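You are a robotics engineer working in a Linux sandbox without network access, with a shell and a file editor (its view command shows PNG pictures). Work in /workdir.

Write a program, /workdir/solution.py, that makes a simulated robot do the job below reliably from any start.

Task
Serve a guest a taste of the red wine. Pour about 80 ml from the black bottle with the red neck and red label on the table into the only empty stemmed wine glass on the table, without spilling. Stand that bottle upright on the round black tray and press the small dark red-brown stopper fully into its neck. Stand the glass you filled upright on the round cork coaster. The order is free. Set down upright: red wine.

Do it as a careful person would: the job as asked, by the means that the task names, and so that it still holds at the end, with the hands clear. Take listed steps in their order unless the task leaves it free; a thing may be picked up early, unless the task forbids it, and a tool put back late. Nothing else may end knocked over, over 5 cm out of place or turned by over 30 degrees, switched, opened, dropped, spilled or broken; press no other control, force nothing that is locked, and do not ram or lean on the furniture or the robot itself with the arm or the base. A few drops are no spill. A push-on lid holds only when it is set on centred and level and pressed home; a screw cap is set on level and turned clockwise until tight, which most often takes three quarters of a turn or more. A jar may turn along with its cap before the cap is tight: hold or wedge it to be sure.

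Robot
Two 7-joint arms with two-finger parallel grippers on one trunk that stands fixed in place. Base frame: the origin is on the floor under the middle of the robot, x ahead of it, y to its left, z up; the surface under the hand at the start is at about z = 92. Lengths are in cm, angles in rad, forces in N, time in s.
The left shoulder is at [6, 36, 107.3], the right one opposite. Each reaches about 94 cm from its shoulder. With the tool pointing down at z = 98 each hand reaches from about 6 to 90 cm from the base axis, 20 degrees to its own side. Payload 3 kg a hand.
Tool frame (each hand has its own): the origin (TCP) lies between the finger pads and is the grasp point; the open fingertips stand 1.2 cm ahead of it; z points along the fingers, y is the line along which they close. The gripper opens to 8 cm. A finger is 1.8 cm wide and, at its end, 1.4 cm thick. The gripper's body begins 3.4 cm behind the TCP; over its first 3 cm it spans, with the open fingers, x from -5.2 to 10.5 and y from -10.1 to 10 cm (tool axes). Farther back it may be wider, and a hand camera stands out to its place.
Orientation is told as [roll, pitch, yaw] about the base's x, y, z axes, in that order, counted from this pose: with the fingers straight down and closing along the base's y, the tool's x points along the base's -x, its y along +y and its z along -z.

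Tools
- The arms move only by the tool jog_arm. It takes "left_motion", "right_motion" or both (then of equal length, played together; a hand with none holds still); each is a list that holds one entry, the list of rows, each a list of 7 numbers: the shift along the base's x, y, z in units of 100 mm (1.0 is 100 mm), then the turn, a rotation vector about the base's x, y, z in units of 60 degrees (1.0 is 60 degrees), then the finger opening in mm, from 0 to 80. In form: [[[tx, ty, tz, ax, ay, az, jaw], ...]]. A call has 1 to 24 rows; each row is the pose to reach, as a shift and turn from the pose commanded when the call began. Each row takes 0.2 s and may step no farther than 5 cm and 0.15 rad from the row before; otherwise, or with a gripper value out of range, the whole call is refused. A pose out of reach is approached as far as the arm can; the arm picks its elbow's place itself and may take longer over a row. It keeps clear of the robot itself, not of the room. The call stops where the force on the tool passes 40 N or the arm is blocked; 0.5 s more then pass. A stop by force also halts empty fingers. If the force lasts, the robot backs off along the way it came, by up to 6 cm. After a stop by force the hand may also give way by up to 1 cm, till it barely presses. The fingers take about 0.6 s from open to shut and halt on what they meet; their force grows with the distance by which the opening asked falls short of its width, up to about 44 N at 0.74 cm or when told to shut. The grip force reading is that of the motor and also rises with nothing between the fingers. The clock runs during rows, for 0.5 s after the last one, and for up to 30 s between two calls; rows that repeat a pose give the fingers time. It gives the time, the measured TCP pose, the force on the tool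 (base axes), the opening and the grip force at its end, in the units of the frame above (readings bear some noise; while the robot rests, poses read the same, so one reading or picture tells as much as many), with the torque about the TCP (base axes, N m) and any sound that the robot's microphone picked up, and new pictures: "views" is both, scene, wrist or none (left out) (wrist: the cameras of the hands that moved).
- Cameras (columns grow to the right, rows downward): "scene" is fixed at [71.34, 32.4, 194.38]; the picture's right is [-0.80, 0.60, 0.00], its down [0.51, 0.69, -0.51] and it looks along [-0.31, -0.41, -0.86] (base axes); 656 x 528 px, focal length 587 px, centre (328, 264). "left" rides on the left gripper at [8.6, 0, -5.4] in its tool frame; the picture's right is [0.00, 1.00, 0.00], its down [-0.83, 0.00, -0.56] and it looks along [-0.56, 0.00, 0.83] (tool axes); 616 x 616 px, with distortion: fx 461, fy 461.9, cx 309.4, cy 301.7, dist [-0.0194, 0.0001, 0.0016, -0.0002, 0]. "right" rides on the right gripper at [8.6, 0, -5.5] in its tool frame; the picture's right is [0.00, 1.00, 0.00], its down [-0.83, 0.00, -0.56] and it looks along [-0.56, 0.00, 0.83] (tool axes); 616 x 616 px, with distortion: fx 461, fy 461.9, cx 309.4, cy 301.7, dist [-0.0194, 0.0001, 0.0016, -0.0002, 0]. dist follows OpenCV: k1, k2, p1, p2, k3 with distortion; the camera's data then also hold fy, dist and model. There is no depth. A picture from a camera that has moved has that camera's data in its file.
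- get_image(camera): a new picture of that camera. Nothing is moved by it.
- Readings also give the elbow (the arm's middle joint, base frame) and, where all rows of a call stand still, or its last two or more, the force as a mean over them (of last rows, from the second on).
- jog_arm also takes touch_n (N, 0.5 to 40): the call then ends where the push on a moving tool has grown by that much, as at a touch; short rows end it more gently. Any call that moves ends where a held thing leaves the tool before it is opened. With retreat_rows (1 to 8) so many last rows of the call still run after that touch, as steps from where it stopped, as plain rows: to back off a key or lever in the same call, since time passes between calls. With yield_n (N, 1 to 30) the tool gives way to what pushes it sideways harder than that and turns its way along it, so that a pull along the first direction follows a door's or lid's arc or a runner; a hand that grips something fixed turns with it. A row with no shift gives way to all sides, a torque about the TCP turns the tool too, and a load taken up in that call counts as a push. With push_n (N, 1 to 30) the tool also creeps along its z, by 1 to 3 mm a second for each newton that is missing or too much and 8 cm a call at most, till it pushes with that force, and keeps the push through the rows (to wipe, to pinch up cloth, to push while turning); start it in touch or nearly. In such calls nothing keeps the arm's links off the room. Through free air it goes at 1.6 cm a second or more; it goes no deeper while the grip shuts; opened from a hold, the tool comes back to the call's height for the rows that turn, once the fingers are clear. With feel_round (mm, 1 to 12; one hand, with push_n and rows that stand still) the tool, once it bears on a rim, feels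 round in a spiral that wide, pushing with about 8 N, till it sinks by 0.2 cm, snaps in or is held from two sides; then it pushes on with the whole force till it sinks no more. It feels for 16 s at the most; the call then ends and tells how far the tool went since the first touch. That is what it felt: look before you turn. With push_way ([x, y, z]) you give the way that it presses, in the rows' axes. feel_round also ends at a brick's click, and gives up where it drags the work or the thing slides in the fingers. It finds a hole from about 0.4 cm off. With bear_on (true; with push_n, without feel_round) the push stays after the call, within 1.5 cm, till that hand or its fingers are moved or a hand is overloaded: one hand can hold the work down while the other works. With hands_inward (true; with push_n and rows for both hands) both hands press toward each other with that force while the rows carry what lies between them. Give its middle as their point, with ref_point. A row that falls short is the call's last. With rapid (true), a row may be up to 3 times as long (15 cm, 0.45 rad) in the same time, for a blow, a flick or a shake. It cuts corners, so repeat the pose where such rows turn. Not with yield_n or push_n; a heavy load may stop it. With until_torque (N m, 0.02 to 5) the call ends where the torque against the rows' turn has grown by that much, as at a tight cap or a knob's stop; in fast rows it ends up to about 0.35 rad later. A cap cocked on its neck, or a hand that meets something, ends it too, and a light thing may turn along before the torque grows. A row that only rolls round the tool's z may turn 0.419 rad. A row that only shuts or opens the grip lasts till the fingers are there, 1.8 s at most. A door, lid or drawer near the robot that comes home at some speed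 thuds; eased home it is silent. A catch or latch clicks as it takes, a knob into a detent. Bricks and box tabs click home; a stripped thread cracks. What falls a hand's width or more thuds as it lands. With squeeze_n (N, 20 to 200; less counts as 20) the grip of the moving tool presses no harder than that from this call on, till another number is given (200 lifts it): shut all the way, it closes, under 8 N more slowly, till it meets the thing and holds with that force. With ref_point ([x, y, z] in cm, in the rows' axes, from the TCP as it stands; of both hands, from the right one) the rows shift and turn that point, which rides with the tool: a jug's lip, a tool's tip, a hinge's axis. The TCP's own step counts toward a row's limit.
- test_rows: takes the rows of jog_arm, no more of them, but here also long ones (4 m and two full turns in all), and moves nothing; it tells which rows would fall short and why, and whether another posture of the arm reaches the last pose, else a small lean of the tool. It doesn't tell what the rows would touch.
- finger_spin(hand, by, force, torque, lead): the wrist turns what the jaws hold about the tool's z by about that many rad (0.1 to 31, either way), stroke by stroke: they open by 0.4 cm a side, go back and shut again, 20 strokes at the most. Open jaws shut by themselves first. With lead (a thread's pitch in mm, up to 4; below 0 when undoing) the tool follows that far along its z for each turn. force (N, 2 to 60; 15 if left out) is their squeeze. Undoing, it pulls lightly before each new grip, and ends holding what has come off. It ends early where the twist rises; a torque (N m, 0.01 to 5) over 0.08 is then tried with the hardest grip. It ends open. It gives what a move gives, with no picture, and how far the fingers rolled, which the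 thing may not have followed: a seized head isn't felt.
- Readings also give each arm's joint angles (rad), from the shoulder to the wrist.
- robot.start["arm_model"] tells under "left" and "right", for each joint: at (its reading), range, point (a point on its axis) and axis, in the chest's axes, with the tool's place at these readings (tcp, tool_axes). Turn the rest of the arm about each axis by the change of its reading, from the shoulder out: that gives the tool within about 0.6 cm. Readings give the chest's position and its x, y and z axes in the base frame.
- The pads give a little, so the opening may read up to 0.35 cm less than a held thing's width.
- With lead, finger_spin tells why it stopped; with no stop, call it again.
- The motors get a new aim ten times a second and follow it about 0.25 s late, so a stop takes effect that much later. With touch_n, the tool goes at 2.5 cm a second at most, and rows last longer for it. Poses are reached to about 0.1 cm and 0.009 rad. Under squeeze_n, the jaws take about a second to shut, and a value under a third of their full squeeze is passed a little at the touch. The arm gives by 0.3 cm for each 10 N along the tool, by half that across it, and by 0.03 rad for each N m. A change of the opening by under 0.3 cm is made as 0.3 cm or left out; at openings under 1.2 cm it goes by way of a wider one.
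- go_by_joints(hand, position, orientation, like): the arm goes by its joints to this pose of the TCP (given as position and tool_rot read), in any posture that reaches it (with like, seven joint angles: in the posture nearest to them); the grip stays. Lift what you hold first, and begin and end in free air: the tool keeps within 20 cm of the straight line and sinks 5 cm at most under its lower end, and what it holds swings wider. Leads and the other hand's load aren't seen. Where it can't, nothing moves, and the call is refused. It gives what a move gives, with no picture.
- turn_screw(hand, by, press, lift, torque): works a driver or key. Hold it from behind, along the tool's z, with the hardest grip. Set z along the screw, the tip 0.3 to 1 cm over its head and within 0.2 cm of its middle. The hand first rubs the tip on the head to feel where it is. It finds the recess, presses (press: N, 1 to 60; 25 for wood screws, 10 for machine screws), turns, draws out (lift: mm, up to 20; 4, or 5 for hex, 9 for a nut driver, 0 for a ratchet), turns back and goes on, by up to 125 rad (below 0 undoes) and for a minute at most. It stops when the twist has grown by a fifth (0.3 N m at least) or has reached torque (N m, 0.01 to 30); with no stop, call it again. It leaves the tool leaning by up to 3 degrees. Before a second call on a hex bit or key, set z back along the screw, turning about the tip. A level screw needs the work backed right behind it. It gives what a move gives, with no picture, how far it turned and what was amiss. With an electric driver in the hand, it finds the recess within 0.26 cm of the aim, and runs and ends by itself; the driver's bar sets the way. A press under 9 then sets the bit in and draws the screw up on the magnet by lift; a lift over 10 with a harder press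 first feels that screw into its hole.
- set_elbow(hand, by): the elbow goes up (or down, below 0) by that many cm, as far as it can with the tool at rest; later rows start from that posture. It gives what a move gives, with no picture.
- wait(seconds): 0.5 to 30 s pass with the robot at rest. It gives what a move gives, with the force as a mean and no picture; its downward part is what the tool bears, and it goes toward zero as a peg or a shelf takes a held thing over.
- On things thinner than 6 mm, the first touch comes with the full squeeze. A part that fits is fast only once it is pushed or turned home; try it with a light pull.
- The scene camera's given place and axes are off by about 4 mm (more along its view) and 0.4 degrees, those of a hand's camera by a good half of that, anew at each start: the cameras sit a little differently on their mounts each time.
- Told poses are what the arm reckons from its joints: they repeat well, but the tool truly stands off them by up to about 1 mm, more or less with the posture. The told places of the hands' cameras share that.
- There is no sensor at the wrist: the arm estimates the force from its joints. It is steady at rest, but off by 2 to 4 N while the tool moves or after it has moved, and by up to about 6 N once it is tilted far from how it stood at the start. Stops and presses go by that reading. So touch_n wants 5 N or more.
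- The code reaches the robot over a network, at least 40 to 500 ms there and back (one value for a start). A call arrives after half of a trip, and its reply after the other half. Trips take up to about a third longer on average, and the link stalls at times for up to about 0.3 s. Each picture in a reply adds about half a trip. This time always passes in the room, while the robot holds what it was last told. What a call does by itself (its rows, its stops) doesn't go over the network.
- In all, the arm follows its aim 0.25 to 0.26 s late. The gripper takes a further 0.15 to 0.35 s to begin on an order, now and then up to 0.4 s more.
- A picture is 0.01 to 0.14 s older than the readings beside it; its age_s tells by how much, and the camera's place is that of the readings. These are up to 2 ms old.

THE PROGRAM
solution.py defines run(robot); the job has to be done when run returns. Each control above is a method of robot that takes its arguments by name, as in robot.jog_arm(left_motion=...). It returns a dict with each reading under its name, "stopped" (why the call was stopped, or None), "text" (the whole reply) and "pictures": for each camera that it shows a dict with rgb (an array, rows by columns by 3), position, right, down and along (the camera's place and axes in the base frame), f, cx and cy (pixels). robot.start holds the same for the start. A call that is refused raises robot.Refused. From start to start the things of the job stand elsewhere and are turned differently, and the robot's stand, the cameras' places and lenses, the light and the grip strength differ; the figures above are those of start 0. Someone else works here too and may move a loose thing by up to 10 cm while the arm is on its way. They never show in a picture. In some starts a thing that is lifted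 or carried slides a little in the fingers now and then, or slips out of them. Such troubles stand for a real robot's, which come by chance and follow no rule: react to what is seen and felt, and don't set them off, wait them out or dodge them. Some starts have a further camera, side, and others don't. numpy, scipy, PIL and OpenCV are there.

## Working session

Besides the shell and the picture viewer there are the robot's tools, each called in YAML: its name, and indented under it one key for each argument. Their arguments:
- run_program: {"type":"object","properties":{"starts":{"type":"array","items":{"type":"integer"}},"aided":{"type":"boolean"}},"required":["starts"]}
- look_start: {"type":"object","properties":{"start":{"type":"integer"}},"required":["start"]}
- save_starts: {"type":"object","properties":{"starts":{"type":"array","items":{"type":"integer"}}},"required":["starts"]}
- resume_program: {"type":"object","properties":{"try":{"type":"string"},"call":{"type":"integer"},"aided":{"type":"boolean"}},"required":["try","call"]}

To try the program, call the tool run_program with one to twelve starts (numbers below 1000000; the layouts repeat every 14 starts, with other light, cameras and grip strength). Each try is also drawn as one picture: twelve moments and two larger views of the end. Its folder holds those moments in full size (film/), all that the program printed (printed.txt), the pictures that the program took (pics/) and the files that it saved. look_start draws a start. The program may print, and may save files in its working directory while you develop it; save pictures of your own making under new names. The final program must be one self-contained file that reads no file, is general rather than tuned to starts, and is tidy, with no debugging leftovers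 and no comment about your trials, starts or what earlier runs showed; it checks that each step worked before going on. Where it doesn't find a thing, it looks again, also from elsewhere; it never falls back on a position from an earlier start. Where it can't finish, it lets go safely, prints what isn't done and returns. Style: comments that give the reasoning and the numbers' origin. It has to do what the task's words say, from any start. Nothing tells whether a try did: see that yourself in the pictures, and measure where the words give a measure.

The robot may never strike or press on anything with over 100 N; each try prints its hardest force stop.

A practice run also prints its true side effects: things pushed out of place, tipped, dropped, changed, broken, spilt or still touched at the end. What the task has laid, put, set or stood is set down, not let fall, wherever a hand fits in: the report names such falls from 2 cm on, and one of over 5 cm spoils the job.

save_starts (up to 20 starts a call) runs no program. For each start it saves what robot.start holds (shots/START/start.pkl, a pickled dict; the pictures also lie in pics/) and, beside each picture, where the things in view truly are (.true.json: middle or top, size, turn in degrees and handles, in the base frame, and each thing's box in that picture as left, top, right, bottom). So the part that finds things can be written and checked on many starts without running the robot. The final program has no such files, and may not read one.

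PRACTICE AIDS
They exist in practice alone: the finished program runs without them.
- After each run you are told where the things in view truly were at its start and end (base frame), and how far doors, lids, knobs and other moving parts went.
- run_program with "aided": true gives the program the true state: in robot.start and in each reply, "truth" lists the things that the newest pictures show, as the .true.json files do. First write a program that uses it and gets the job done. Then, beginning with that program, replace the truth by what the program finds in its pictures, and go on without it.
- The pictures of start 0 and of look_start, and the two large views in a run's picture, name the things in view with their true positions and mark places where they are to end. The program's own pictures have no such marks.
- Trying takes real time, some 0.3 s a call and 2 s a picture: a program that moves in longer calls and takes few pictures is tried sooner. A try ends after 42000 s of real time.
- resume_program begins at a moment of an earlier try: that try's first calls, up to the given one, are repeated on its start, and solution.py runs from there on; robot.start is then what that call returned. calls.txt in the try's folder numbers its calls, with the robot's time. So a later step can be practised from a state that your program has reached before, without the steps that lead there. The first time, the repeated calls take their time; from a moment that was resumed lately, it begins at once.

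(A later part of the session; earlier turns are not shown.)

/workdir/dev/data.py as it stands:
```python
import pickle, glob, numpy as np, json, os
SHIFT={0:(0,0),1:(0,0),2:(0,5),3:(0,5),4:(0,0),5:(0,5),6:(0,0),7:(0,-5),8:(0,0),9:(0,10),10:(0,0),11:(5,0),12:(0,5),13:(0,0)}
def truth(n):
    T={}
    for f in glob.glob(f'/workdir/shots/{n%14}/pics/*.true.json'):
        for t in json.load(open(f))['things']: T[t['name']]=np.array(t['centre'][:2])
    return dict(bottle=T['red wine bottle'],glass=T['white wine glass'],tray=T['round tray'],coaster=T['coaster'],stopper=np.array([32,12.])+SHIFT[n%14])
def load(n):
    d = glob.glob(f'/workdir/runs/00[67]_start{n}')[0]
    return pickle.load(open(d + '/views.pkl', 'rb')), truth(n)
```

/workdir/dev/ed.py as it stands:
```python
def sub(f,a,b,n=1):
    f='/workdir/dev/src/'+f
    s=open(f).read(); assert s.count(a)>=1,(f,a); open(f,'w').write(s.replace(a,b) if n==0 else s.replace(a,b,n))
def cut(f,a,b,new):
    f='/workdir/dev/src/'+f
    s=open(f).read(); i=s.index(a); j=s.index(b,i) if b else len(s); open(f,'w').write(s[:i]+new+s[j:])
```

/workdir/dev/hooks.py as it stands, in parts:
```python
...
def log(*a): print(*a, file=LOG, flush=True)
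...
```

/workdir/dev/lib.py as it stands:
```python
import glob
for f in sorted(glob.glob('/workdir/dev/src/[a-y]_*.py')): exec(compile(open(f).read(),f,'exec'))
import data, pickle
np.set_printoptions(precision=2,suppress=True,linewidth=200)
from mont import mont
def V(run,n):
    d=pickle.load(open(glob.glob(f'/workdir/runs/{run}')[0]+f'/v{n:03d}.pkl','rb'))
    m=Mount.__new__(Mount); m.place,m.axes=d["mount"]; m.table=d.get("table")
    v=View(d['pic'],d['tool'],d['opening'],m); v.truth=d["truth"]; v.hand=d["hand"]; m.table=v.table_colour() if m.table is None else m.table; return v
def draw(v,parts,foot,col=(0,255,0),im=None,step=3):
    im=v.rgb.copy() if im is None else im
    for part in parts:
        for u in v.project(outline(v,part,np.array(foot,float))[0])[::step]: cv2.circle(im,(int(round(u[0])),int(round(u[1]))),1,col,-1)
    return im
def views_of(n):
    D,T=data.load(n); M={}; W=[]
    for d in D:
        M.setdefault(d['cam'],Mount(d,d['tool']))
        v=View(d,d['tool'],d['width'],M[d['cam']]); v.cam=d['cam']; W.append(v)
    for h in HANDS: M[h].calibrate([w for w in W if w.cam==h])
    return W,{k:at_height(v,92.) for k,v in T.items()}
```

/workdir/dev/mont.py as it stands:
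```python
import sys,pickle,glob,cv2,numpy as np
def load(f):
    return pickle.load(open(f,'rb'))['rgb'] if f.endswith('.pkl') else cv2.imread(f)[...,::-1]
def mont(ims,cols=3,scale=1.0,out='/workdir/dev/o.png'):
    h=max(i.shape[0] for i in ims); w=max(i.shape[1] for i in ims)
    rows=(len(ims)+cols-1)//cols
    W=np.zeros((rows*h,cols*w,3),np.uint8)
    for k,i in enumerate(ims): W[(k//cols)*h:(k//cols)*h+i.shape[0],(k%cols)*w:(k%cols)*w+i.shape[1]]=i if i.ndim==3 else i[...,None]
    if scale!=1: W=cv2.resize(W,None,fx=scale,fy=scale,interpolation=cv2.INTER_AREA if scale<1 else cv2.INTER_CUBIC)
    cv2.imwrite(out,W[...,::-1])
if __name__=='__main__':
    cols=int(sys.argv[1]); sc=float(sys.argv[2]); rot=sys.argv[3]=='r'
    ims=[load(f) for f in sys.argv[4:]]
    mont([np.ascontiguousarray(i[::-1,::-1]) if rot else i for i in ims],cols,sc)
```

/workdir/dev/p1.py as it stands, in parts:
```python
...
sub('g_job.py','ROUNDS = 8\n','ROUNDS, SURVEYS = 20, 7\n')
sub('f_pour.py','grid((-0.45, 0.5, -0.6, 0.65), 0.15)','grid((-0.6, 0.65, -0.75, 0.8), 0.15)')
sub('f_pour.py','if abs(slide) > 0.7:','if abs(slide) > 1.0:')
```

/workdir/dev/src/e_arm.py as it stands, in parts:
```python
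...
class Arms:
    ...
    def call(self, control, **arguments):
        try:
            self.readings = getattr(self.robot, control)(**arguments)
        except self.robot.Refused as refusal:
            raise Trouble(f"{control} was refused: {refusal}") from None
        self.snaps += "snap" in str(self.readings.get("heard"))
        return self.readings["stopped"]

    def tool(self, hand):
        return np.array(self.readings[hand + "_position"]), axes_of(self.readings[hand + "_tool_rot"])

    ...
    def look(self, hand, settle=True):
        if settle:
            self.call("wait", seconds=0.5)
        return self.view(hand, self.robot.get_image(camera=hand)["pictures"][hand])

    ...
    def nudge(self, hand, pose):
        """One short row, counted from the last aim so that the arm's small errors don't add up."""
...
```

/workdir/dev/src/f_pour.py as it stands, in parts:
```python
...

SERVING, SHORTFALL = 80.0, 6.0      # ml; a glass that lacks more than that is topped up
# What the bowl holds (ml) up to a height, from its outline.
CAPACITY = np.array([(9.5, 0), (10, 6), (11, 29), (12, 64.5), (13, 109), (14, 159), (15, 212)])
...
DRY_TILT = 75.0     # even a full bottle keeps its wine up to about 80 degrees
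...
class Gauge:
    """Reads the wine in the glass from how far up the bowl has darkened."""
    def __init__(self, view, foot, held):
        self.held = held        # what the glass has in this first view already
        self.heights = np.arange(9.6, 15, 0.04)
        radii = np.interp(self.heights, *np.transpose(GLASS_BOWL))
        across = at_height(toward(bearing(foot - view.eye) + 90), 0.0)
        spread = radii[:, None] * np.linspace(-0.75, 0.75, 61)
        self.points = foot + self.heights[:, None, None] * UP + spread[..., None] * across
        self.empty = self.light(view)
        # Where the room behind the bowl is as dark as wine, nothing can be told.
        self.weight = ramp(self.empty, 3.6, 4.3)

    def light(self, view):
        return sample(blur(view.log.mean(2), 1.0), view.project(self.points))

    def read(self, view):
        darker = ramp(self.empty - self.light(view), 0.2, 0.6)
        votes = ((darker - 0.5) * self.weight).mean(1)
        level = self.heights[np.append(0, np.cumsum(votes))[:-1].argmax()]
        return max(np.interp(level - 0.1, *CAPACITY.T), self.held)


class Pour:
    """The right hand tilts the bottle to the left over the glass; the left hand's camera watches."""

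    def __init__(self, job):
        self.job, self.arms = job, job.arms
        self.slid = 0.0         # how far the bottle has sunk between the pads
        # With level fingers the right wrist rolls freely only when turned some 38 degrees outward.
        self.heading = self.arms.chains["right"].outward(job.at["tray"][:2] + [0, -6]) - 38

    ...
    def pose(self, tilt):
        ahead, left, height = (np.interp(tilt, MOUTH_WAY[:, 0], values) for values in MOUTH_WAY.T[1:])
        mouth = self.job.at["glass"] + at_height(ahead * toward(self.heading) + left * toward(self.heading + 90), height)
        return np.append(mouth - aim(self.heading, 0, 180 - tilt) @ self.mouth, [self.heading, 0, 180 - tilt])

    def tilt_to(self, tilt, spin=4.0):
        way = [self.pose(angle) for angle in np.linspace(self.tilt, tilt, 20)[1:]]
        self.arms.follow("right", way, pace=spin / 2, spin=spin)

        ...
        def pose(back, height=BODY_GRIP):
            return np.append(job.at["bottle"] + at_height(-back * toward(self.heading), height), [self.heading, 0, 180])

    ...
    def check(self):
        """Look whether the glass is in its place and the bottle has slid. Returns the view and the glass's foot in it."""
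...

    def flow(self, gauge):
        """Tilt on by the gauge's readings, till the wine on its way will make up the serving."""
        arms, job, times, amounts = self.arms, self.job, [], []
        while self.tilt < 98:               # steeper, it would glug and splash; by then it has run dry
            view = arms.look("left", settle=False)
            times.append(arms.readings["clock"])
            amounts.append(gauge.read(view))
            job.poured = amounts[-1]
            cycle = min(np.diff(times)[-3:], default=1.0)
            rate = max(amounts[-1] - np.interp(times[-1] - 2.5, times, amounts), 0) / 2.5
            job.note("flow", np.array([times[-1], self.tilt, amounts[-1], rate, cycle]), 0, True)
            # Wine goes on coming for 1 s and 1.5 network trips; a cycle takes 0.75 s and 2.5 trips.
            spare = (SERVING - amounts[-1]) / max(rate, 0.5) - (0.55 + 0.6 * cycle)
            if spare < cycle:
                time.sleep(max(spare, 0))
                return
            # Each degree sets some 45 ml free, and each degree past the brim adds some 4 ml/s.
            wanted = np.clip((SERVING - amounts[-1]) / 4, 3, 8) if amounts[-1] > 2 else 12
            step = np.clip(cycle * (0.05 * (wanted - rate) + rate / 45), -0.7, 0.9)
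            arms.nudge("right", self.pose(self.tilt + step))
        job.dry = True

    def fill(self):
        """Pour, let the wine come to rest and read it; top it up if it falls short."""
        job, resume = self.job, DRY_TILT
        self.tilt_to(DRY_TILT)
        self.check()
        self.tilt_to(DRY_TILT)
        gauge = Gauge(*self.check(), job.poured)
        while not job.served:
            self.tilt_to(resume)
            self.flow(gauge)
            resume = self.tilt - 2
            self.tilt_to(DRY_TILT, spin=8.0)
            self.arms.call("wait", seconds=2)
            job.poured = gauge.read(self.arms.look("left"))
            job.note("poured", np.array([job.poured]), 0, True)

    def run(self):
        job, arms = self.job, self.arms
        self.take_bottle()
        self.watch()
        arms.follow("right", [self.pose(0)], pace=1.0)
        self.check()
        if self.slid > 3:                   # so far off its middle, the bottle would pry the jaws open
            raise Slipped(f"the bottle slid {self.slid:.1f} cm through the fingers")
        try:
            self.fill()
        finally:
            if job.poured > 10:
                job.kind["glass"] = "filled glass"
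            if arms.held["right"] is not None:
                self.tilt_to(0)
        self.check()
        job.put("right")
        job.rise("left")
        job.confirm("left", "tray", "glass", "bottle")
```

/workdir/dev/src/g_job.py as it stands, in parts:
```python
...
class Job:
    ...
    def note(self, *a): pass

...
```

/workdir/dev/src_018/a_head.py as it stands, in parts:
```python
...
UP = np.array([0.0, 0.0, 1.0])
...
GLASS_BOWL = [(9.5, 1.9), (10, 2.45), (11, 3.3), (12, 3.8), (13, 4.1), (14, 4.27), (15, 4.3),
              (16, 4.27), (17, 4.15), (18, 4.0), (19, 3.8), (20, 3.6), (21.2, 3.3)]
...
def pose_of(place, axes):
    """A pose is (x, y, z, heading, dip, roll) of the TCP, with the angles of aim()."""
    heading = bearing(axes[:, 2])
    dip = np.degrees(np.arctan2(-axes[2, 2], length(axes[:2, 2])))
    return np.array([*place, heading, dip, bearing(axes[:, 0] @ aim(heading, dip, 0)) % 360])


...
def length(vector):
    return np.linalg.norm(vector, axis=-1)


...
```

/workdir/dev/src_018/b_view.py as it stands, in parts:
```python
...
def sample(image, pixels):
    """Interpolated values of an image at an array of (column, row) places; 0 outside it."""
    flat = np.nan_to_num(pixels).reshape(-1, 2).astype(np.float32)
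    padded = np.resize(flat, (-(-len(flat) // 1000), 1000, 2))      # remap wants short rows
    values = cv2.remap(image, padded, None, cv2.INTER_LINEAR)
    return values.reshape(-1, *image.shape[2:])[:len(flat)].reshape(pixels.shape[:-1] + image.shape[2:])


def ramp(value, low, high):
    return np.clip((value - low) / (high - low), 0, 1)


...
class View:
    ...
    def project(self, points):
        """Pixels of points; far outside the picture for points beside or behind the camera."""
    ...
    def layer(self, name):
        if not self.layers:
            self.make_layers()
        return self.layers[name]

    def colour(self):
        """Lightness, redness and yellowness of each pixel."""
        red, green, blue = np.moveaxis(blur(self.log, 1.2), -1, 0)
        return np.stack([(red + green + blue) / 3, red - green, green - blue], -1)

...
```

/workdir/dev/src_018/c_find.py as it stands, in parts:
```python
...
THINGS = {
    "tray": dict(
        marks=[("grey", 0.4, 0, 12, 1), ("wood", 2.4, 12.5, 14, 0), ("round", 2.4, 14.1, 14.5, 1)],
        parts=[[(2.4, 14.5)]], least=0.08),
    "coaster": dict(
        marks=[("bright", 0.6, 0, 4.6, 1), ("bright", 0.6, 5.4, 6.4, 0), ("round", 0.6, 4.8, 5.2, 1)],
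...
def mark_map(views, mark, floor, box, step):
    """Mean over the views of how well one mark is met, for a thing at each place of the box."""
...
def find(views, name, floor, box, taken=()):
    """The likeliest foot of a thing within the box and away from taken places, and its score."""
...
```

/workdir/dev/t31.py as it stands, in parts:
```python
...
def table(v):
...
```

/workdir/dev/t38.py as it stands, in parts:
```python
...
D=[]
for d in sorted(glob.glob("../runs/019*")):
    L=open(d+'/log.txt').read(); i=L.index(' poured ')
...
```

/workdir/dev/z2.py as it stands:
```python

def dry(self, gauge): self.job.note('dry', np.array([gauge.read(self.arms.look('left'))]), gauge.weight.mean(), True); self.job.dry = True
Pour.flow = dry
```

```bash
cd /workdir/dev && cat > t39.py <<'EOF'
import numpy as np,sys
from multiprocessing import Pool
class Sim:
    def __init__(s,seed):
        r=s.r=np.random.default_rng(seed)
        s.k=r.uniform(5,10); s.c=r.uniform(42,85); s.pw=r.uniform(.65,1.2); s.lag=r.uniform(.4,1); s.th0=r.uniform(81,88); s.trip=r.uniform(.04,.5)
        s.t=0; s.V=0; s.Q=0; s.keys=[(0,75)]; s.tilt=75; s.hist=[(0,0)]; s.bias=r.normal(0,2.5); s.clock=0
    def adv(s,T):
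        n=max(int(T/.05),1); dt=T/n; kt,kv=np.transpose(s.keys[-12:])
        for x in np.interp(s.t+dt*np.arange(n),kt,kv):
            h=max(x-s.th0-s.V/s.c,0); s.Q+=(s.k*h**s.pw-s.Q)*dt/s.lag; s.V+=s.Q*dt
        s.t+=T
    def half(s): return s.trip/2*(1+s.r.exponential(.25))+(s.r.random()<.03)*.3
    def move(s,to,rows=1):
        s.adv(s.half()); s.keys+=[(s.t+.25,s.keys[-1][1]),(s.t+.25+.2*rows,to+s.r.normal(0,.04))]; s.tilt=to; s.adv(.2*rows+.5); s.clock=s.t; s.adv(s.half())
    def read(s,rest=False):
        s.adv(s.half()); v=s.V-.25*s.Q+s.r.normal(0,1+.42*s.Q)*(s.V>1)+(s.r.normal(0,1.2) if rest else s.bias*min(s.V/50,1)); s.adv(s.half()*2+.03); return max(v,0)
def flow(s,held,P):
    times,amounts=[],[]
    while s.tilt<98:
        amounts.append(max(s.read(),held)); times.append(s.clock)
        cycle=min(np.diff(times)[-3:],default=1.0)
        ago=times[-1]-np.array(times); k=ago<P['win']
        rate,amount=np.polyfit(-ago[k],np.array(amounts)[k],1) if k.sum()>2 else (0,amounts[-1])
        rate=max(rate,0)
        spare=(P['aim']-amount)/max(rate,.5)-(P['l0']+P['l1']*cycle)
        if spare<cycle: s.adv(max(spare,0)); return
        wanted=np.clip((80-amount)/P['div'],P['lo'],P['hi']) if amount>2 else P['dry']
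        s.move(s.tilt+np.clip(cycle*(P['g']*(wanted-rate)+rate/P['c']),-.7,.9))
def trial(a):
    seed,P=a; s=Sim(seed); held=0; resume=75; n=0; first=None; tw=0
    while held<80-P['short']:
        s.move(resume,4); flow(s,held,P); resume=s.tilt-P['res']; s.move(75,2); s.adv(2.5); held=s.read(True); n+=1; first=first or s.V
    return s.V,n,s.t,first
def ev(P,N=300):
    R=np.array([trial((i,P)) for i in range(N)])
    return R
B=dict(win=3.9,aim=80,l0=.55,l1=.6,div=4,lo=3,hi=8,dry=12,g=.05,c=45,short=6,res=2)
def show(ch):
    R=ev({**B,**ch}); return f"{ch} mean {R[:,0].mean():.1f} sd {R[:,0].std():.1f} max {R[:,0].max():.0f} p98 {np.percentile(R[:,0],98):.0f} n {R[:,1].mean():.2f} t {R[:,2].mean():.0f} first {R[:,3].mean():.1f}+-{R[:,3].std():.1f}"
if __name__=='__main__':
    C=eval(sys.argv[1])
    with Pool(2) as p: print('\n'.join(p.map(show,C)))
EOF
time python3 t39.py "[{},dict(c=70),dict(c=70,hi=6,div=6,lo=2),dict(c=70,hi=6,div=6,lo=2,dry=8),dict(c=70,hi=6,div=8,lo=2,dry=8,win=5.5),dict(c=90,hi=6,div=6,lo=2,dry=8,g=.04,win=5.5),dict(c=70,hi=5,div=8,lo=2,dry=8,g=.03,win=5.5),dict(c=70,hi=5,div=8,lo=2,dry=14,g=.03,win=5.5)]"
```

```text
{} mean 96.8 sd 20.0 max 165 p98 142 n 1.35 t 41 first 95.0+-21.6
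{'c': 70} mean 95.4 sd 20.5 max 165 p98 142 n 1.17 t 38 first 93.2+-22.2
{'c': 70, 'hi': 6, 'div': 6, 'lo': 2} mean 90.6 sd 16.7 max 153 p98 133 n 1.32 t 45 first 86.9+-19.3
{'c': 70, 'hi': 6, 'div': 6, 'lo': 2, 'dry': 8} mean 90.4 sd 17.3 max 149 p98 136 n 1.34 t 54 first 86.5+-19.9
{'c': 70, 'hi': 6, 'div': 8, 'lo': 2, 'dry': 8, 'win': 5.5} mean 81.2 sd 4.8 max 108 p98 92 n 1.46 t 57 first 76.0+-6.3
{'c': 90, 'hi': 6, 'div': 6, 'lo': 2, 'dry': 8, 'g': 0.04, 'win': 5.5} mean 80.2 sd 4.0 max 95 p98 89 n 1.38 t 65 first 75.9+-5.5
{'c': 70, 'hi': 5, 'div': 8, 'lo': 2, 'dry': 8, 'g': 0.03, 'win': 5.5} mean 79.6 sd 3.6 max 91 p98 87 n 1.38 t 83 first 76.1+-4.8
{'c': 70, 'hi': 5, 'div': 8, 'lo': 2, 'dry': 14, 'g': 0.03, 'win': 5.5} mean 79.9 sd 4.0 max 98 p98 89 n 1.41 t 60 first 75.9+-5.7
real	0m4.099s
user	0m7.891s
sys	0m0.042s
```

```bash
cd /workdir/dev && cat > t40.py <<'EOF'
from t39 import *
import t39
def cost(P):
    R=ev(P,250); e=R[:,0]-80
    return (e**4).mean()**.25+.045*R[:,2].mean()+.6*R[:,1].mean()
if __name__=='__main__':
    P={**B,**{'c': 80, 'hi': 6, 'div': 7, 'lo': 2.5, 'dry': 12, 'g': 0.04, 'win': 5.5}}; best=cost(P); r=np.random.default_rng(0)
    with Pool(2) as p:
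        for it in range(130):
            C=[{k:(round(v*np.exp(r.normal(0,.17)),3) if k not in('aim','short') and r.random()<.4 else v) for k,v in P.items()} for _ in range(2)]
            for c,Q in zip(p.map(cost,C),C):
                if c<best: best,P=c,Q
    print(best,show(P))
EOF
time python3 t40.py
```

```text
7.745555128247046 {'win': np.float64(5.368), 'aim': 80, 'l0': np.float64(0.508), 'l1': np.float64(0.845), 'div': np.float64(5.761), 'lo': np.float64(1.545), 'hi': np.float64(3.912), 'dry': np.float64(9.08), 'g': np.float64(0.036), 'c': np.float64(49.189), 'short': 6, 'res': np.float64(1.036)} mean 79.7 sd 3.4 max 89 p98 86 n 1.39 t 62 first 75.0+-6.3
real	2m15.793s
user	4m10.758s
sys	0m0.172s
```

```bash
cd /workdir/dev && python3 t39.py "[dict(win=5.5,l0=.5,l1=.8,div=6,lo=2,hi=5,dry=10,g=.04,c=60,res=1.5),dict(win=5.5,l0=.5,l1=.8,div=6,lo=2,hi=5,dry=12,g=.04,c=60,res=1.5),dict(win=5.5,l0=.5,l1=.7,div=7,lo=2.5,hi=6,dry=12,g=.04,c=66,res=1.5),dict(win=5.5,l0=.5,l1=.7,div=7,lo=2.5,hi=6,dry=12,g=.04,c=66,res=1.5,short=8),dict(win=5.5,l0=.5,l1=.7,div=7,lo=3,hi=6,dry=12,g=.04,c=66,res=1.2,short=7),dict(win=5.5,l0=.5,l1=.6,div=7,lo=3,hi=6,dry=12,g=.04,c=66,res=1.2,short=7)]"; cd ../runs; grep -h -E 'TROUBLE' 01[5-9]*/log.txt | sed 's/[0-9.]\+/N/g' | sort | uniq -c | sort -rn; grep -E ' slide ' 01[5-9]*/log.txt | awk '{gsub(/[\[\]]/," "); if ($4>1.0||$4<-1.0) print}'
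```

```text
{'win': 5.5, 'l0': 0.5, 'l1': 0.8, 'div': 6, 'lo': 2, 'hi': 5, 'dry': 10, 'g': 0.04, 'c': 60, 'res': 1.5} mean 80.3 sd 4.2 max 95 p98 90 n 1.48 t 57 first 75.0+-5.9
{'win': 5.5, 'l0': 0.5, 'l1': 0.8, 'div': 6, 'lo': 2, 'hi': 5, 'dry': 12, 'g': 0.04, 'c': 60, 'res': 1.5} mean 80.7 sd 4.3 max 101 p98 90 n 1.47 t 51 first 75.2+-6.5
{'win': 5.5, 'l0': 0.5, 'l1': 0.7, 'div': 7, 'lo': 2.5, 'hi': 6, 'dry': 12, 'g': 0.04, 'c': 66, 'res': 1.5} mean 81.8 sd 4.9 max 110 p98 93 n 1.44 t 48 first 77.0+-6.8
{'win': 5.5, 'l0': 0.5, 'l1': 0.7, 'div': 7, 'lo': 2.5, 'hi': 6, 'dry': 12, 'g': 0.04, 'c': 66, 'res': 1.5, 'short': 8} mean 80.6 sd 5.4 max 110 p98 93 n 1.27 t 45 first 77.0+-6.8
{'win': 5.5, 'l0': 0.5, 'l1': 0.7, 'div': 7, 'lo': 3, 'hi': 6, 'dry': 12, 'g': 0.04, 'c': 66, 'res': 1.2, 'short': 7} mean 81.7 sd 5.3 max 112 p98 93 n 1.32 t 45 first 77.0+-6.8
{'win': 5.5, 'l0': 0.5, 'l1': 0.6, 'div': 7, 'lo': 3, 'hi': 6, 'dry': 12, 'g': 0.04, 'c': 66, 'res': 1.2, 'short': 7} mean 81.5 sd 5.5 max 112 p98 93 n 1.26 t 44 first 77.9+-6.7
     10 TROUBLE the left hand lost its hold
     10 TROUBLE the glass wasn't found
      9 TROUBLE the left arm didn't get there: it fell short
      6 TROUBLE the bottle slid N cm through the fingers
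      5 TROUBLE the right arm finds no way to [ N  -N N]
      5 TROUBLE the left arm finds no way to [ N   N N]
      4 TROUBLE the bottle wasn't found
      2 TROUBLE the stopper wasn't found
      2 TROUBLE the stopper isn't to be seen under the hand
      2 TROUBLE something is in the way under the bottle
      1 TROUBLE the right arm finds no way to [ N -N N]
      1 TROUBLE the left camera can't be brought over the coaster
      1 TROUBLE the left arm was stopped: stopped (right hand): the force on the tool passed its limit at N N (the readings are from after the stop); the commanded pose is now the measured one
      1 TROUBLE the glass isn't to be seen where it was
      1 TROUBLE the glass isn't to be seen under the hand
      1 TROUBLE the bottle isn't to be seen under the hand
```

```bash
cd /workdir/dev && cat > p2.py <<'EOF'
from ed import *
cut('f_pour.py','    def read(self, view):','class Pour','''    def read(self, view, resting):
        """The dark edge lies 1.5 mm under a resting surface, which glints, and 1 mm over a churned one."""
        darker = ramp(self.empty - self.light(view), 0.2, 0.6)
        votes = ((darker - 0.5) * self.weight).mean(1)
        edge = self.heights[np.append(0, np.cumsum(votes))[:-1].argmax()]
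        amount = max(np.interp(edge + (0.15 if resting else -0.1), *CAPACITY.T), self.held)
        if resting:
            self.held = amount
        return amount


''')
sub('f_pour.py','self.held = held        # what the glass has in this first view already','self.held = held        # what the glass is known to hold')
cut('f_pour.py','    def flow(self, gauge):','    def run(self)','''    def flow(self, gauge):
        """Tilt on by the gauge's readings, till the wine on its way will make up the serving."""
        arms, job, times, amounts = self.arms, self.job, [], []
        while self.tilt < 98:               # steeper, it would glug and splash; by then it has run dry
            amounts.append(gauge.read(arms.look("left", settle=False), resting=False))
            times.append(arms.readings["clock"])
            cycle = min(np.diff(times)[-3:], default=1.0)
            # The surface heaves by several ml, so a line is laid through the last 5.5 s of readings.
            since = np.array(times) - times[-1]
            recent = since > -max(5.5, 2.5 * cycle)
            rate, job.poured = (np.polyfit(since[recent], np.array(amounts)[recent], 1) if recent.sum() > 2
                                else (0.0, amounts[-1]))
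            job.note("flow", np.array([times[-1], self.tilt, amounts[-1], job.poured, rate, cycle]), 0, True)
            # Wine goes on coming for 1 s and 2 network trips; a cycle takes 0.7 s and 2.5 trips.
            spare = (SERVING - job.poured) / max(rate, 0.5) - (0.5 + 0.8 * cycle)
            if spare < cycle:
                time.sleep(max(spare, 0))
                return
            # Each degree sets some 60 ml free. The stream (ml/s) is thinned toward the end,
            # and till it starts the bottle creeps on by 0.4 degrees a second.
            wanted = np.clip((SERVING - job.poured) / 6, 2, 5) if job.poured > 2 else 10
            step = np.clip(cycle * (0.04 * (wanted - rate) + rate / 60), -0.7, 0.9)
            arms.nudge("right", self.pose(self.tilt + step))
        job.dry = True

    def fill(self):
        """Pour, let the wine come to rest and read it; top it up if it falls short."""
        job, resume = self.job, DRY_TILT
        self.tilt_to(DRY_TILT)
        self.check()
        self.tilt_to(DRY_TILT)
        gauge = Gauge(*self.check(), job.poured)
        while not job.served:
            self.tilt_to(resume, spin=2.0)
            self.flow(gauge)
            resume = self.tilt - 1.5
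            self.tilt_to(DRY_TILT, spin=8.0)
            self.arms.call("wait", seconds=2)
            job.poured = gauge.read(self.arms.look("left"), resting=True)
            job.note("poured", np.array([job.poured]), 0, True)

''')
sub('f_pour.py','80.0, 6.0 ','80.0, 7.0 ')
EOF
python3 p2.py; sed -i 's/gauge.read(self.arms.look(.left.))/gauge.read(self.arms.look("left"), False)/' z2.py
cat > t41.py <<'EOF'
from lib import *
import re
ims=[]
for d in sorted(glob.glob("../runs/019*")):
    L=open(d+'/log.txt').read(); L=L[L.rindex(' poured '):]
    for n,foot,sc,rest in re.findall(r'v(\d+) glass \[([^\]]*)\] score ([\d.]+) (.*)',L):
        v=V(d.split('/')[-1],int(n)); t=v.truth['glass'][:3]
        box=(t[0]-13,t[0]+13,t[1]-13,t[1]+13)
        f,s=find([v],'filled glass',t[2],box,[t,v.truth['bottle']])
        M=[mark_map([v],m,t[2],(t[0]-.1,t[0]+.15,t[1]-.1,t[1]+.15),.1)[1,1] for m in THINGS['filled glass']['marks']]
        print(d[-7:],n,pose_of(*v.tool)[2:5].round(0),sc,rest[-34:],'false %.3f'%s,np.array(M))
        if d[-2:] in('12','t3'): ims.append(v.rgb)
mont(ims[:15],5,.6)
EOF
python3 t41.py
```

```text
_start0 073 [109. -70.  32.] 0.460  err [-0.12  0.28 -0.1 ] 0.0 false 0.029 [0.22 0.68 0.91]
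_start0 074 [142. -82.  90.] 0.100  err [0.14 0.04 0.  ] 0.0 false 0.008 [0.47 0.37 0.91]
_start0 075 [138. -60.  35.] 0.329  err [0.02 0.18 0.  ] 0.0 false 0.003 [0.64 0.9  0.91]
_start0 076 [127. -60.  35.] 0.229  err [0.07 0.13 0.  ] 0.0 false 0.003 [0.44 0.91 0.91]
_start0 077 [117. -60.  35.] 0.165  err [-0.11  0.06  0.  ] 0.0 false 0.008 [0.5  0.81 0.91]
_start1 066 [110. -59.  32.] 0.352  err [-0.08  0.17  0.07] 0.0 false 0.025 [0.13 0.73 0.91]
_start1 067 [142. -76.  90.] 0.056  err [ 0.13 -0.25  0.  ] 0.0 false 0.007 [0.38 0.24 0.91]
_start1 074 [138. -38.  60.] 0.244  err [-0.19 -0.02  0.  ] 0.0 false 0.003 [0.68 0.8  0.91]
_start1 075 [127. -39.  60.] 0.156  err [-0.13  0.02  0.  ] 0.0 false 0.003 [0.66 0.62 0.91]
_start1 076 [117. -37.  60.] 0.045  err [-0.15 -0.07  0.  ] 0.0 false 0.000 [0.53 0.26 0.91]
_start1 085 [140. -20.  54.] 0.003  FOUND err [-6.03  8.44 -0.6 ] 0.0 false 0.000 [0. 0. 0.]
_start1 086 [142. 160.  90.] 0.135  err [0.11 0.25 0.  ] 0.0 false 0.009 [0.52 0.54 0.91]
_start1 096 [142.  69.  90.] 0.143  err [0.15 0.33 0.  ] 0.0 false 0.012 [0.48 0.59 0.91]
start11 074 [110. -60.  32.] 0.387  err [-0.09  0.2   0.04] 0.0 false 0.029 [0.13 0.81 0.91]
start11 075 [142. 153.  90.] 0.104  err [ 0.06 -0.15  0.  ] 0.0 false 0.012 [0.42 0.46 0.91]
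start11 076 [138. -49.  35.] 0.300  err [-0.1   0.14  0.  ] 0.0 false 0.006 [0.63 0.91 0.91]
start11 077 [127. -49.  35.] 0.209  err [-0.07  0.03  0.  ] 0.0 false 0.018 [0.44 0.91 0.91]
start11 078 [117. -49.  35.] 0.162  err [-0.13 -0.07  0.  ] 0.0 false 0.004 [0.55 0.87 0.91]
start12 068 [110. -62.  32.] 0.479  err [-0.11  0.21 -0.02] 0.0 false 0.033 [0.28 0.62 0.91]
start12 069 [142.  20.  90.] 0.054  err [0.06 0.03 0.  ] 0.0 false 0.011 [0.49 0.19 0.91]
start12 076 [138. -33.  60.] 0.196  err [ 0.02 -0.07  0.  ] 0.0 false 0.002 [0.68 0.61 0.91]
start12 077 [127. -32.  60.] 0.099  err [-0.05 -0.15  0.  ] 0.0 false 0.002 [0.63 0.38 0.91]
start12 078 [117. -32.  60.] 0.061  err [-0.04 -0.03  0.  ] 0.0 false 0.002 [0.6  0.26 0.91]
start12 083 [142.  67.  90.] 0.034  FOUND err [ 0.14 -0.01  0.  ] 0.0 false 0.001 [0.34 0.26 0.91]
start12 088 [140. -20.  54.] 0.004 NOT FOUND err [0.03 0.04 0.  ] 0.0 false 0.000 [0. 0. 0.]
start12 089 [142. -39.  90.] 0.141  err [-0.   -0.01  0.  ] 0.0 false 0.023 [0.55 0.53 0.91]
start12 099 [142. -95.  90.] 0.155  err [ 0.03 -0.03  0.  ] 0.0 false 0.030 [0.53 0.59 0.91]
_start2 048 [110. -63.  32.] 0.431  err [-0.15  0.26  0.12] 0.0 false 0.053 [0.2  0.77 0.91]
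_start2 049 [ 142. -161.   90.] 0.137  err [ 0.04 -0.29  0.  ] 0.0 false 0.014 [0.44 0.58 0.91]
_start2 056 [138. -33.  60.] 0.240  err [-0.16  0.27  0.  ] 0.0 false 0.002 [0.65 0.72 0.91]
_start2 057 [127. -34.  60.] 0.166  err [-0.05  0.09  0.  ] 0.0 false 0.004 [0.68 0.59 0.91]
_start2 058 [117. -33.  60.] 0.068  err [-0.22  0.06  0.  ] 0.0 false 0.001 [0.55 0.37 0.91]
_start2 063 [ 142. -106.   90.] 0.121  err [-0.32 -0.4   0.  ] 0.0 false 0.002 [0.5  0.51 0.91]
_start2 073 [ 142. -106.   90.] 0.082  err [-0.32 -0.44  0.  ] 0.0 false 0.001 [0.51 0.31 0.91]
_start3 138 [110. -56.  32.] 0.364  err [-0.01 -0.09 -0.17] 0.0 false 0.026 [0.09 0.79 0.91]
_start3 139 [142. -70.  90.] 0.043  err [0.1  0.11 0.  ] 0.0 false 0.009 [0.35 0.22 0.91]
_start3 146 [138. -33.  60.] 0.094  err [ 0.49 -0.1   0.  ] 0.0 false 0.002 [0.53 0.53 0.91]
_start3 147 [127. -33.  60.] 0.085  err [ 0.1  -0.11  0.  ] 0.0 false 0.003 [0.51 0.47 0.91]
_start3 148 [117. -33.  60.] 0.031 NOT FOUND err [0.03 0.06 0.  ] 0.0 false 0.001 [0.45 0.19 0.91]
_start3 153 [140. -20.  54.] 0.083  err [ 0.18 -0.02  0.  ] 0.0 false 0.019 [0.66 0.37 0.9 ]
_start3 154 [138. -48.  45.] 0.236  err [ 0.08 -0.06  0.  ] 0.0 false 0.008 [0.57 0.91 0.91]
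_start3 155 [127. -48.  45.] 0.186  err [-0.09  0.1   0.  ] 0.0 false 0.002 [0.56 0.89 0.91]
_start3 156 [117. -49.  45.] 0.088  err [-0.01  0.01  0.  ] 0.0 false 0.002 [0.42 0.63 0.91]
_start3 161 [142. 176.  90.] 0.128  err [0.24 0.1  0.  ] 0.0 false 0.037 [0.47 0.61 0.91]
_start3 171 [142. -67.  90.] 0.071  err [-0.    0.29  0.  ] 0.0 false 0.002 [0.48 0.29 0.91]
_start7 252 [110. -72.  32.] 0.423  err [-0.14  0.18  0.04] 0.0 false 0.036 [0.15 0.78 0.91]
_start7 253 [142.  18.  90.] 0.082  err [ 0.14 -0.31  0.  ] 0.0 false 0.025 [0.38 0.36 0.91]
_start7 260 [138. -50.  45.] 0.253  err [-0.07 -0.02  0.  ] 0.0 false 0.007 [0.53 0.91 0.91]
_start7 261 [127. -50.  45.] 0.215  err [-0.09 -0.03  0.  ] 0.0 false 0.005 [0.58 0.91 0.91]
_start7 262 [117. -50.  45.] 0.143  err [-0.15 -0.11  0.  ] 0.0 false 0.003 [0.46 0.85 0.91]
_start7 267 [142. -89.  90.] 0.071  err [-0.07 -0.12  0.  ] 0.0 false 0.026 [0.29 0.56 0.91]
_start7 277 [ 142. -120.   90.] 0.115  err [0.45 0.14 0.  ] 0.0 false 0.039 [0.39 0.62 0.91]
_start9 052 [109. -52.  32.] 0.418  err [-0.05  0.21 -0.04] 0.0 false 0.018 [0.19 0.75 0.91]
_start9 053 [ 142. -108.   90.] 0.091  err [ 0.1  -0.01  0.  ] 0.0 false 0.010 [0.45 0.36 0.91]
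_start9 054 [138. -54.  35.] 0.345  err [-0.09 -0.08  0.  ] 0.0 false 0.003 [0.72 0.91 0.91]
_start9 055 [127. -54.  35.] 0.245  err [ 0.02 -0.18  0.  ] 0.0 false 0.003 [0.54 0.91 0.91]
_start9 056 [117. -54.  35.] 0.179  err [-0.1  -0.01  0.  ] 0.0 false 0.005 [0.55 0.8  0.91]
_start9 057 [117. -54.  34.] 0.159  err [-0.04 -0.05  0.  ] 0.0 false 0.006 [0.54 0.75 0.91]
```

View /workdir/dev/o.png

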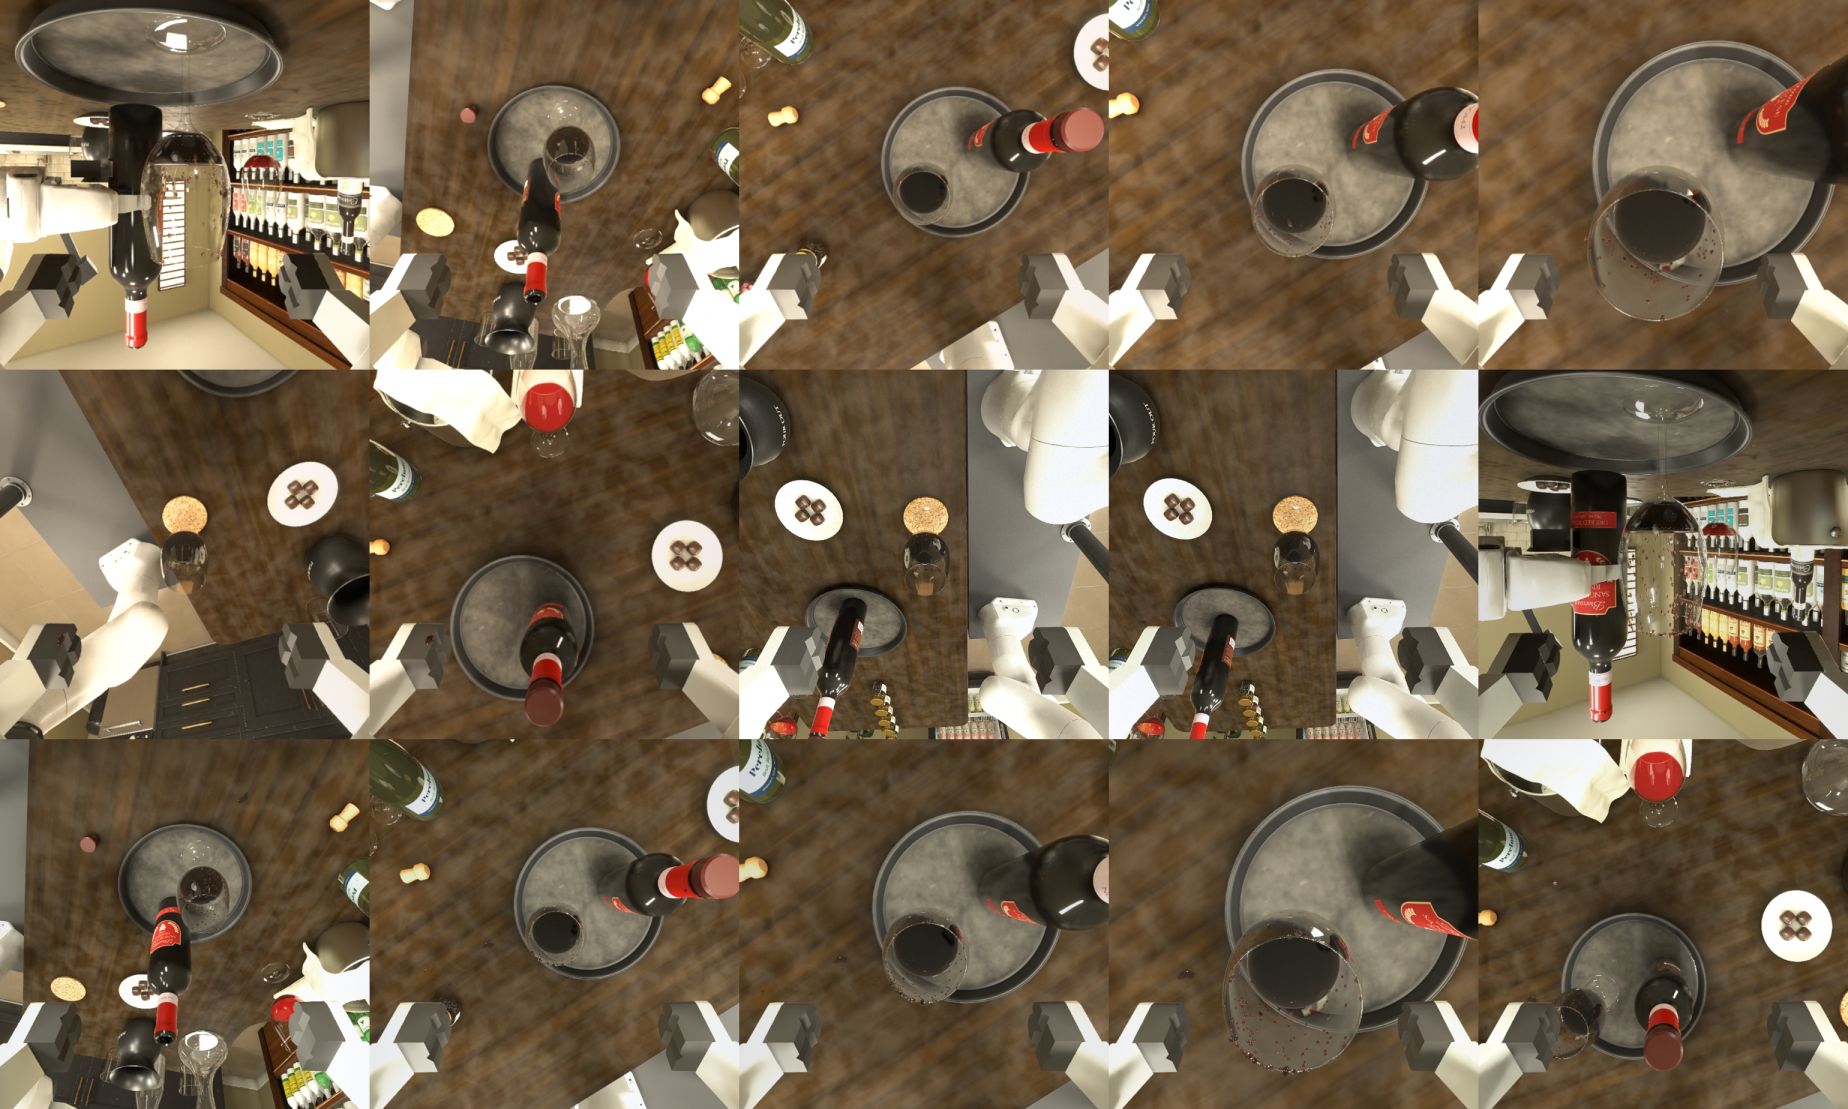

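```bash
cd /workdir/dev && cat > t36b.py <<'EOF'
from lib import *
import sys
def crop(run,n,foot=None):
    v=V(run,n); t=v.truth['glass'][:3]
    u=v.project(t+16*UP).astype(int)
    return np.ascontiguousarray(v.rgb[max(u[1]-150,0):u[1]+190,max(u[0]-120,0):u[0]+120][::-1,::-1])
A=eval(sys.argv[1])
mont([cv2.resize(crop(r,n),None,fx=1.25,fy=1.25,interpolation=cv2.INTER_CUBIC) for r,ns in A for n in ns],6)
EOF
python3 t36b.py "[('019_start3',(45,46,47,48,49,51,64,137)),('019_start9',(45,46,47,50)),('019_start7',(55,57,59,62,146,251))]"; grep -E 'v04[4-9] flow|v05[0-1] flow' ../runs/019_start3/log.txt
```

```text
   v044 flow [189.9   87.12   0.     0.     1.5 ] score 0.000 
   v045 flow [191.4   88.02   0.     0.     1.5 ] score 0.000 
   v046 flow [192.9   88.92  33.97  13.59   1.5 ] score 0.000 
   v047 flow [194.4   88.95  43.91  13.03   1.5 ] score 0.000 
   v049 flow [204.3   86.95  77.85   0.     1.  ] score 0.000 
   v050 flow [205.7   87.1   79.63   0.71   1.4 ] score 0.000 
```

View /workdir/dev/o.png

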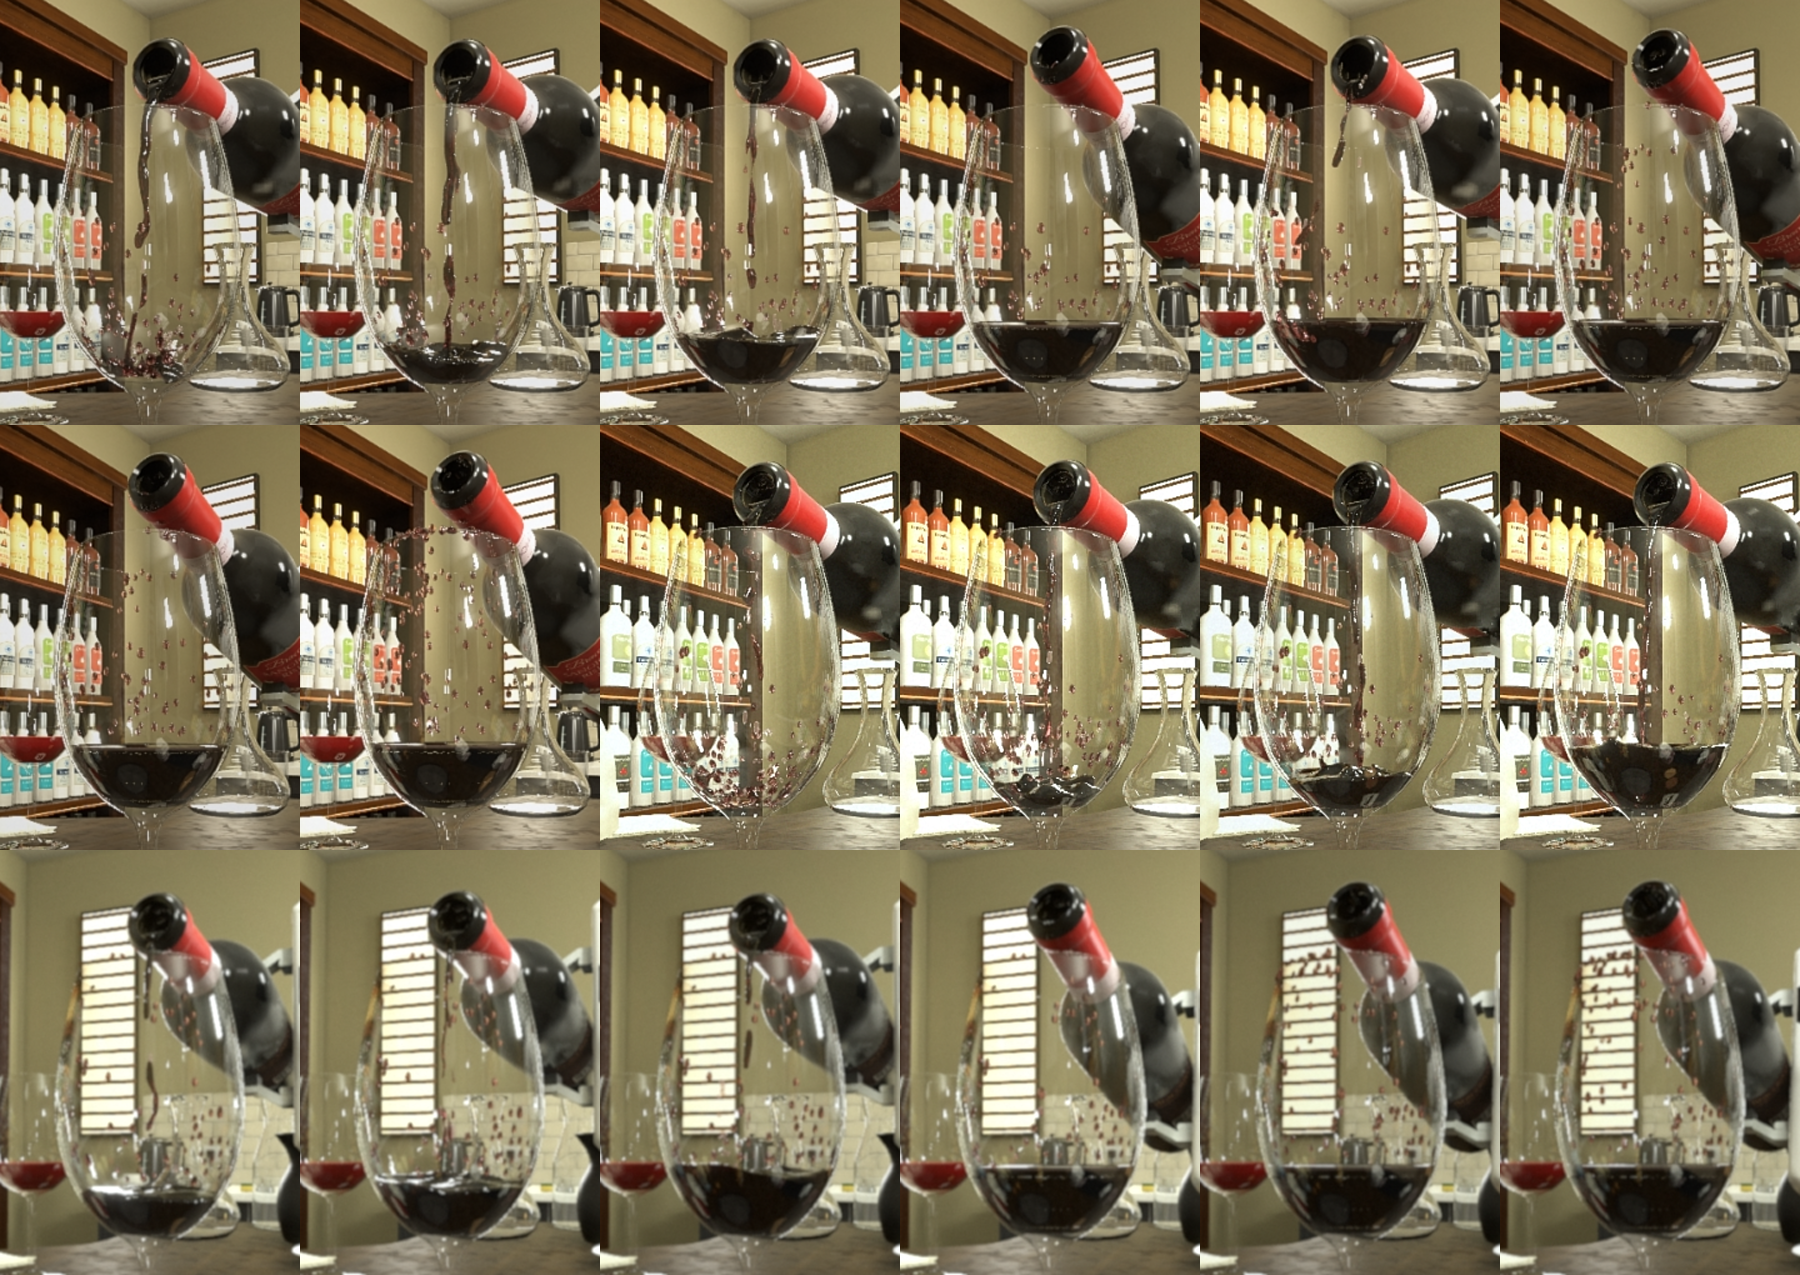

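```bash
cd /workdir/dev && python3 - <<'EOF'
from ed import *
sub('f_pour.py','self.tilt_to(resume, spin=2.0)','self.tilt_to(resume, spin=0.7)      # any faster, a wave would spurt from the mouth')
sub('f_pour.py','''        self.tilt_to(DRY_TILT)
        self.check()''','''        self.tilt_to(DRY_TILT, spin=3.0)
        self.check()''')
EOF
cat > t42.py <<'EOF'
from lib import *
import re
W=[]
for d in sorted(glob.glob("../runs/019*")):
    L=open(d+'/log.txt').read(); L=L[L.rindex(' poured '):]
    for n in re.findall(r'v(\d+) glass \[',L)[1:]:
        v=V(d.split('/')[-1],int(n))
        u=v.project(v.truth['glass'][:3]+21*UP)
        if sample(v.free,u[None])[0]<.5: continue
        l=v.colour()[...,0]-v.mount.table[0]
        v.layer('red'); v.layers['dim']=ramp(-l,-.35,.1).astype(np.float32)
        W.append((d[-7:],n,v))
rim=("round", 21.2, 3.15, 3.35, 1); red=("red", 11.5, 0, 2.5, 0)
for marks,parts in (([rim,("round",12.3,3.7,4.1,1),("dim",12.3,0,3,1),("wood",12.3,0,3,0),red],[[(21.2, 3.25)], GLASS_BOWL, GLASS_BOWL[:4]]),
              ([rim,("round",12.3,3.7,4.1,1),("dim",12.3,0,3,1),("grey",12.3,0,3,1)],[[(21.2, 3.25)], GLASS_BOWL, GLASS_BOWL[:4]]),
              ([rim,("round",12.3,3.7,4.1,1),("dim",12.3,0,3,1),red],[[(21.2, 3.25)], GLASS_BOWL, GLASS_BOWL[:4]]),
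              ([rim,("round",12.3,3.7,4.1,1),("dim",12.3,0,3,1),red],[[(21.2, 3.25)], GLASS_BOWL]),
              ):
    THINGS['filled glass'].update(marks=marks,parts=parts); R=[]
    for d,n,v in W:
        t=v.truth['glass'][:3]; box=(t[0]-13,t[0]+13,t[1]-13,t[1]+13)
        f,s=find([v],'filled glass',t[2],box,[v.truth['bottle']])
        R.append([s,find([v],'filled glass',t[2],box,[t,v.truth['bottle']])[1],length(f-t),v.tool[0][2]])
    R=np.array(R); print('true',np.sort(R[:,0])[:6].round(3)*1000,'false',np.sort(R[:,1])[-6:].round(3)*1000,'ratio',(R[:,1]/R[:,0]).max().round(2),'err',np.sort(R[:,2])[-4:],'close err',np.sort(R[R[:,3]<120,2])[-4:])
EOF
python3 t42.py
```

```text
true [12. 14. 14. 17. 21. 25.] false [5. 5. 5. 5. 5. 8.] ratio 0.34 err [0.35 0.47 0.52 0.54] close err [0.15 0.19 0.19 0.23]
true [25. 26. 28. 28. 36. 39.] false [3. 4. 4. 5. 5. 6.] ratio 0.13 err [0.36 0.46 0.52 0.54] close err [0.15 0.19 0.19 0.23]
true [42. 55. 61. 61. 69. 70.] false [ 8.  9.  9.  9. 14. 18.] ratio 0.15 err [0.37 0.37 0.52 0.54] close err [0.15 0.19 0.19 0.23]
true [40. 49. 51. 56. 58. 68.] false [ 8.  8.  8. 10. 14. 15.] ratio 0.15 err [0.35 0.35 0.4  0.52] close err [0.18 0.19 0.19 0.24]
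```

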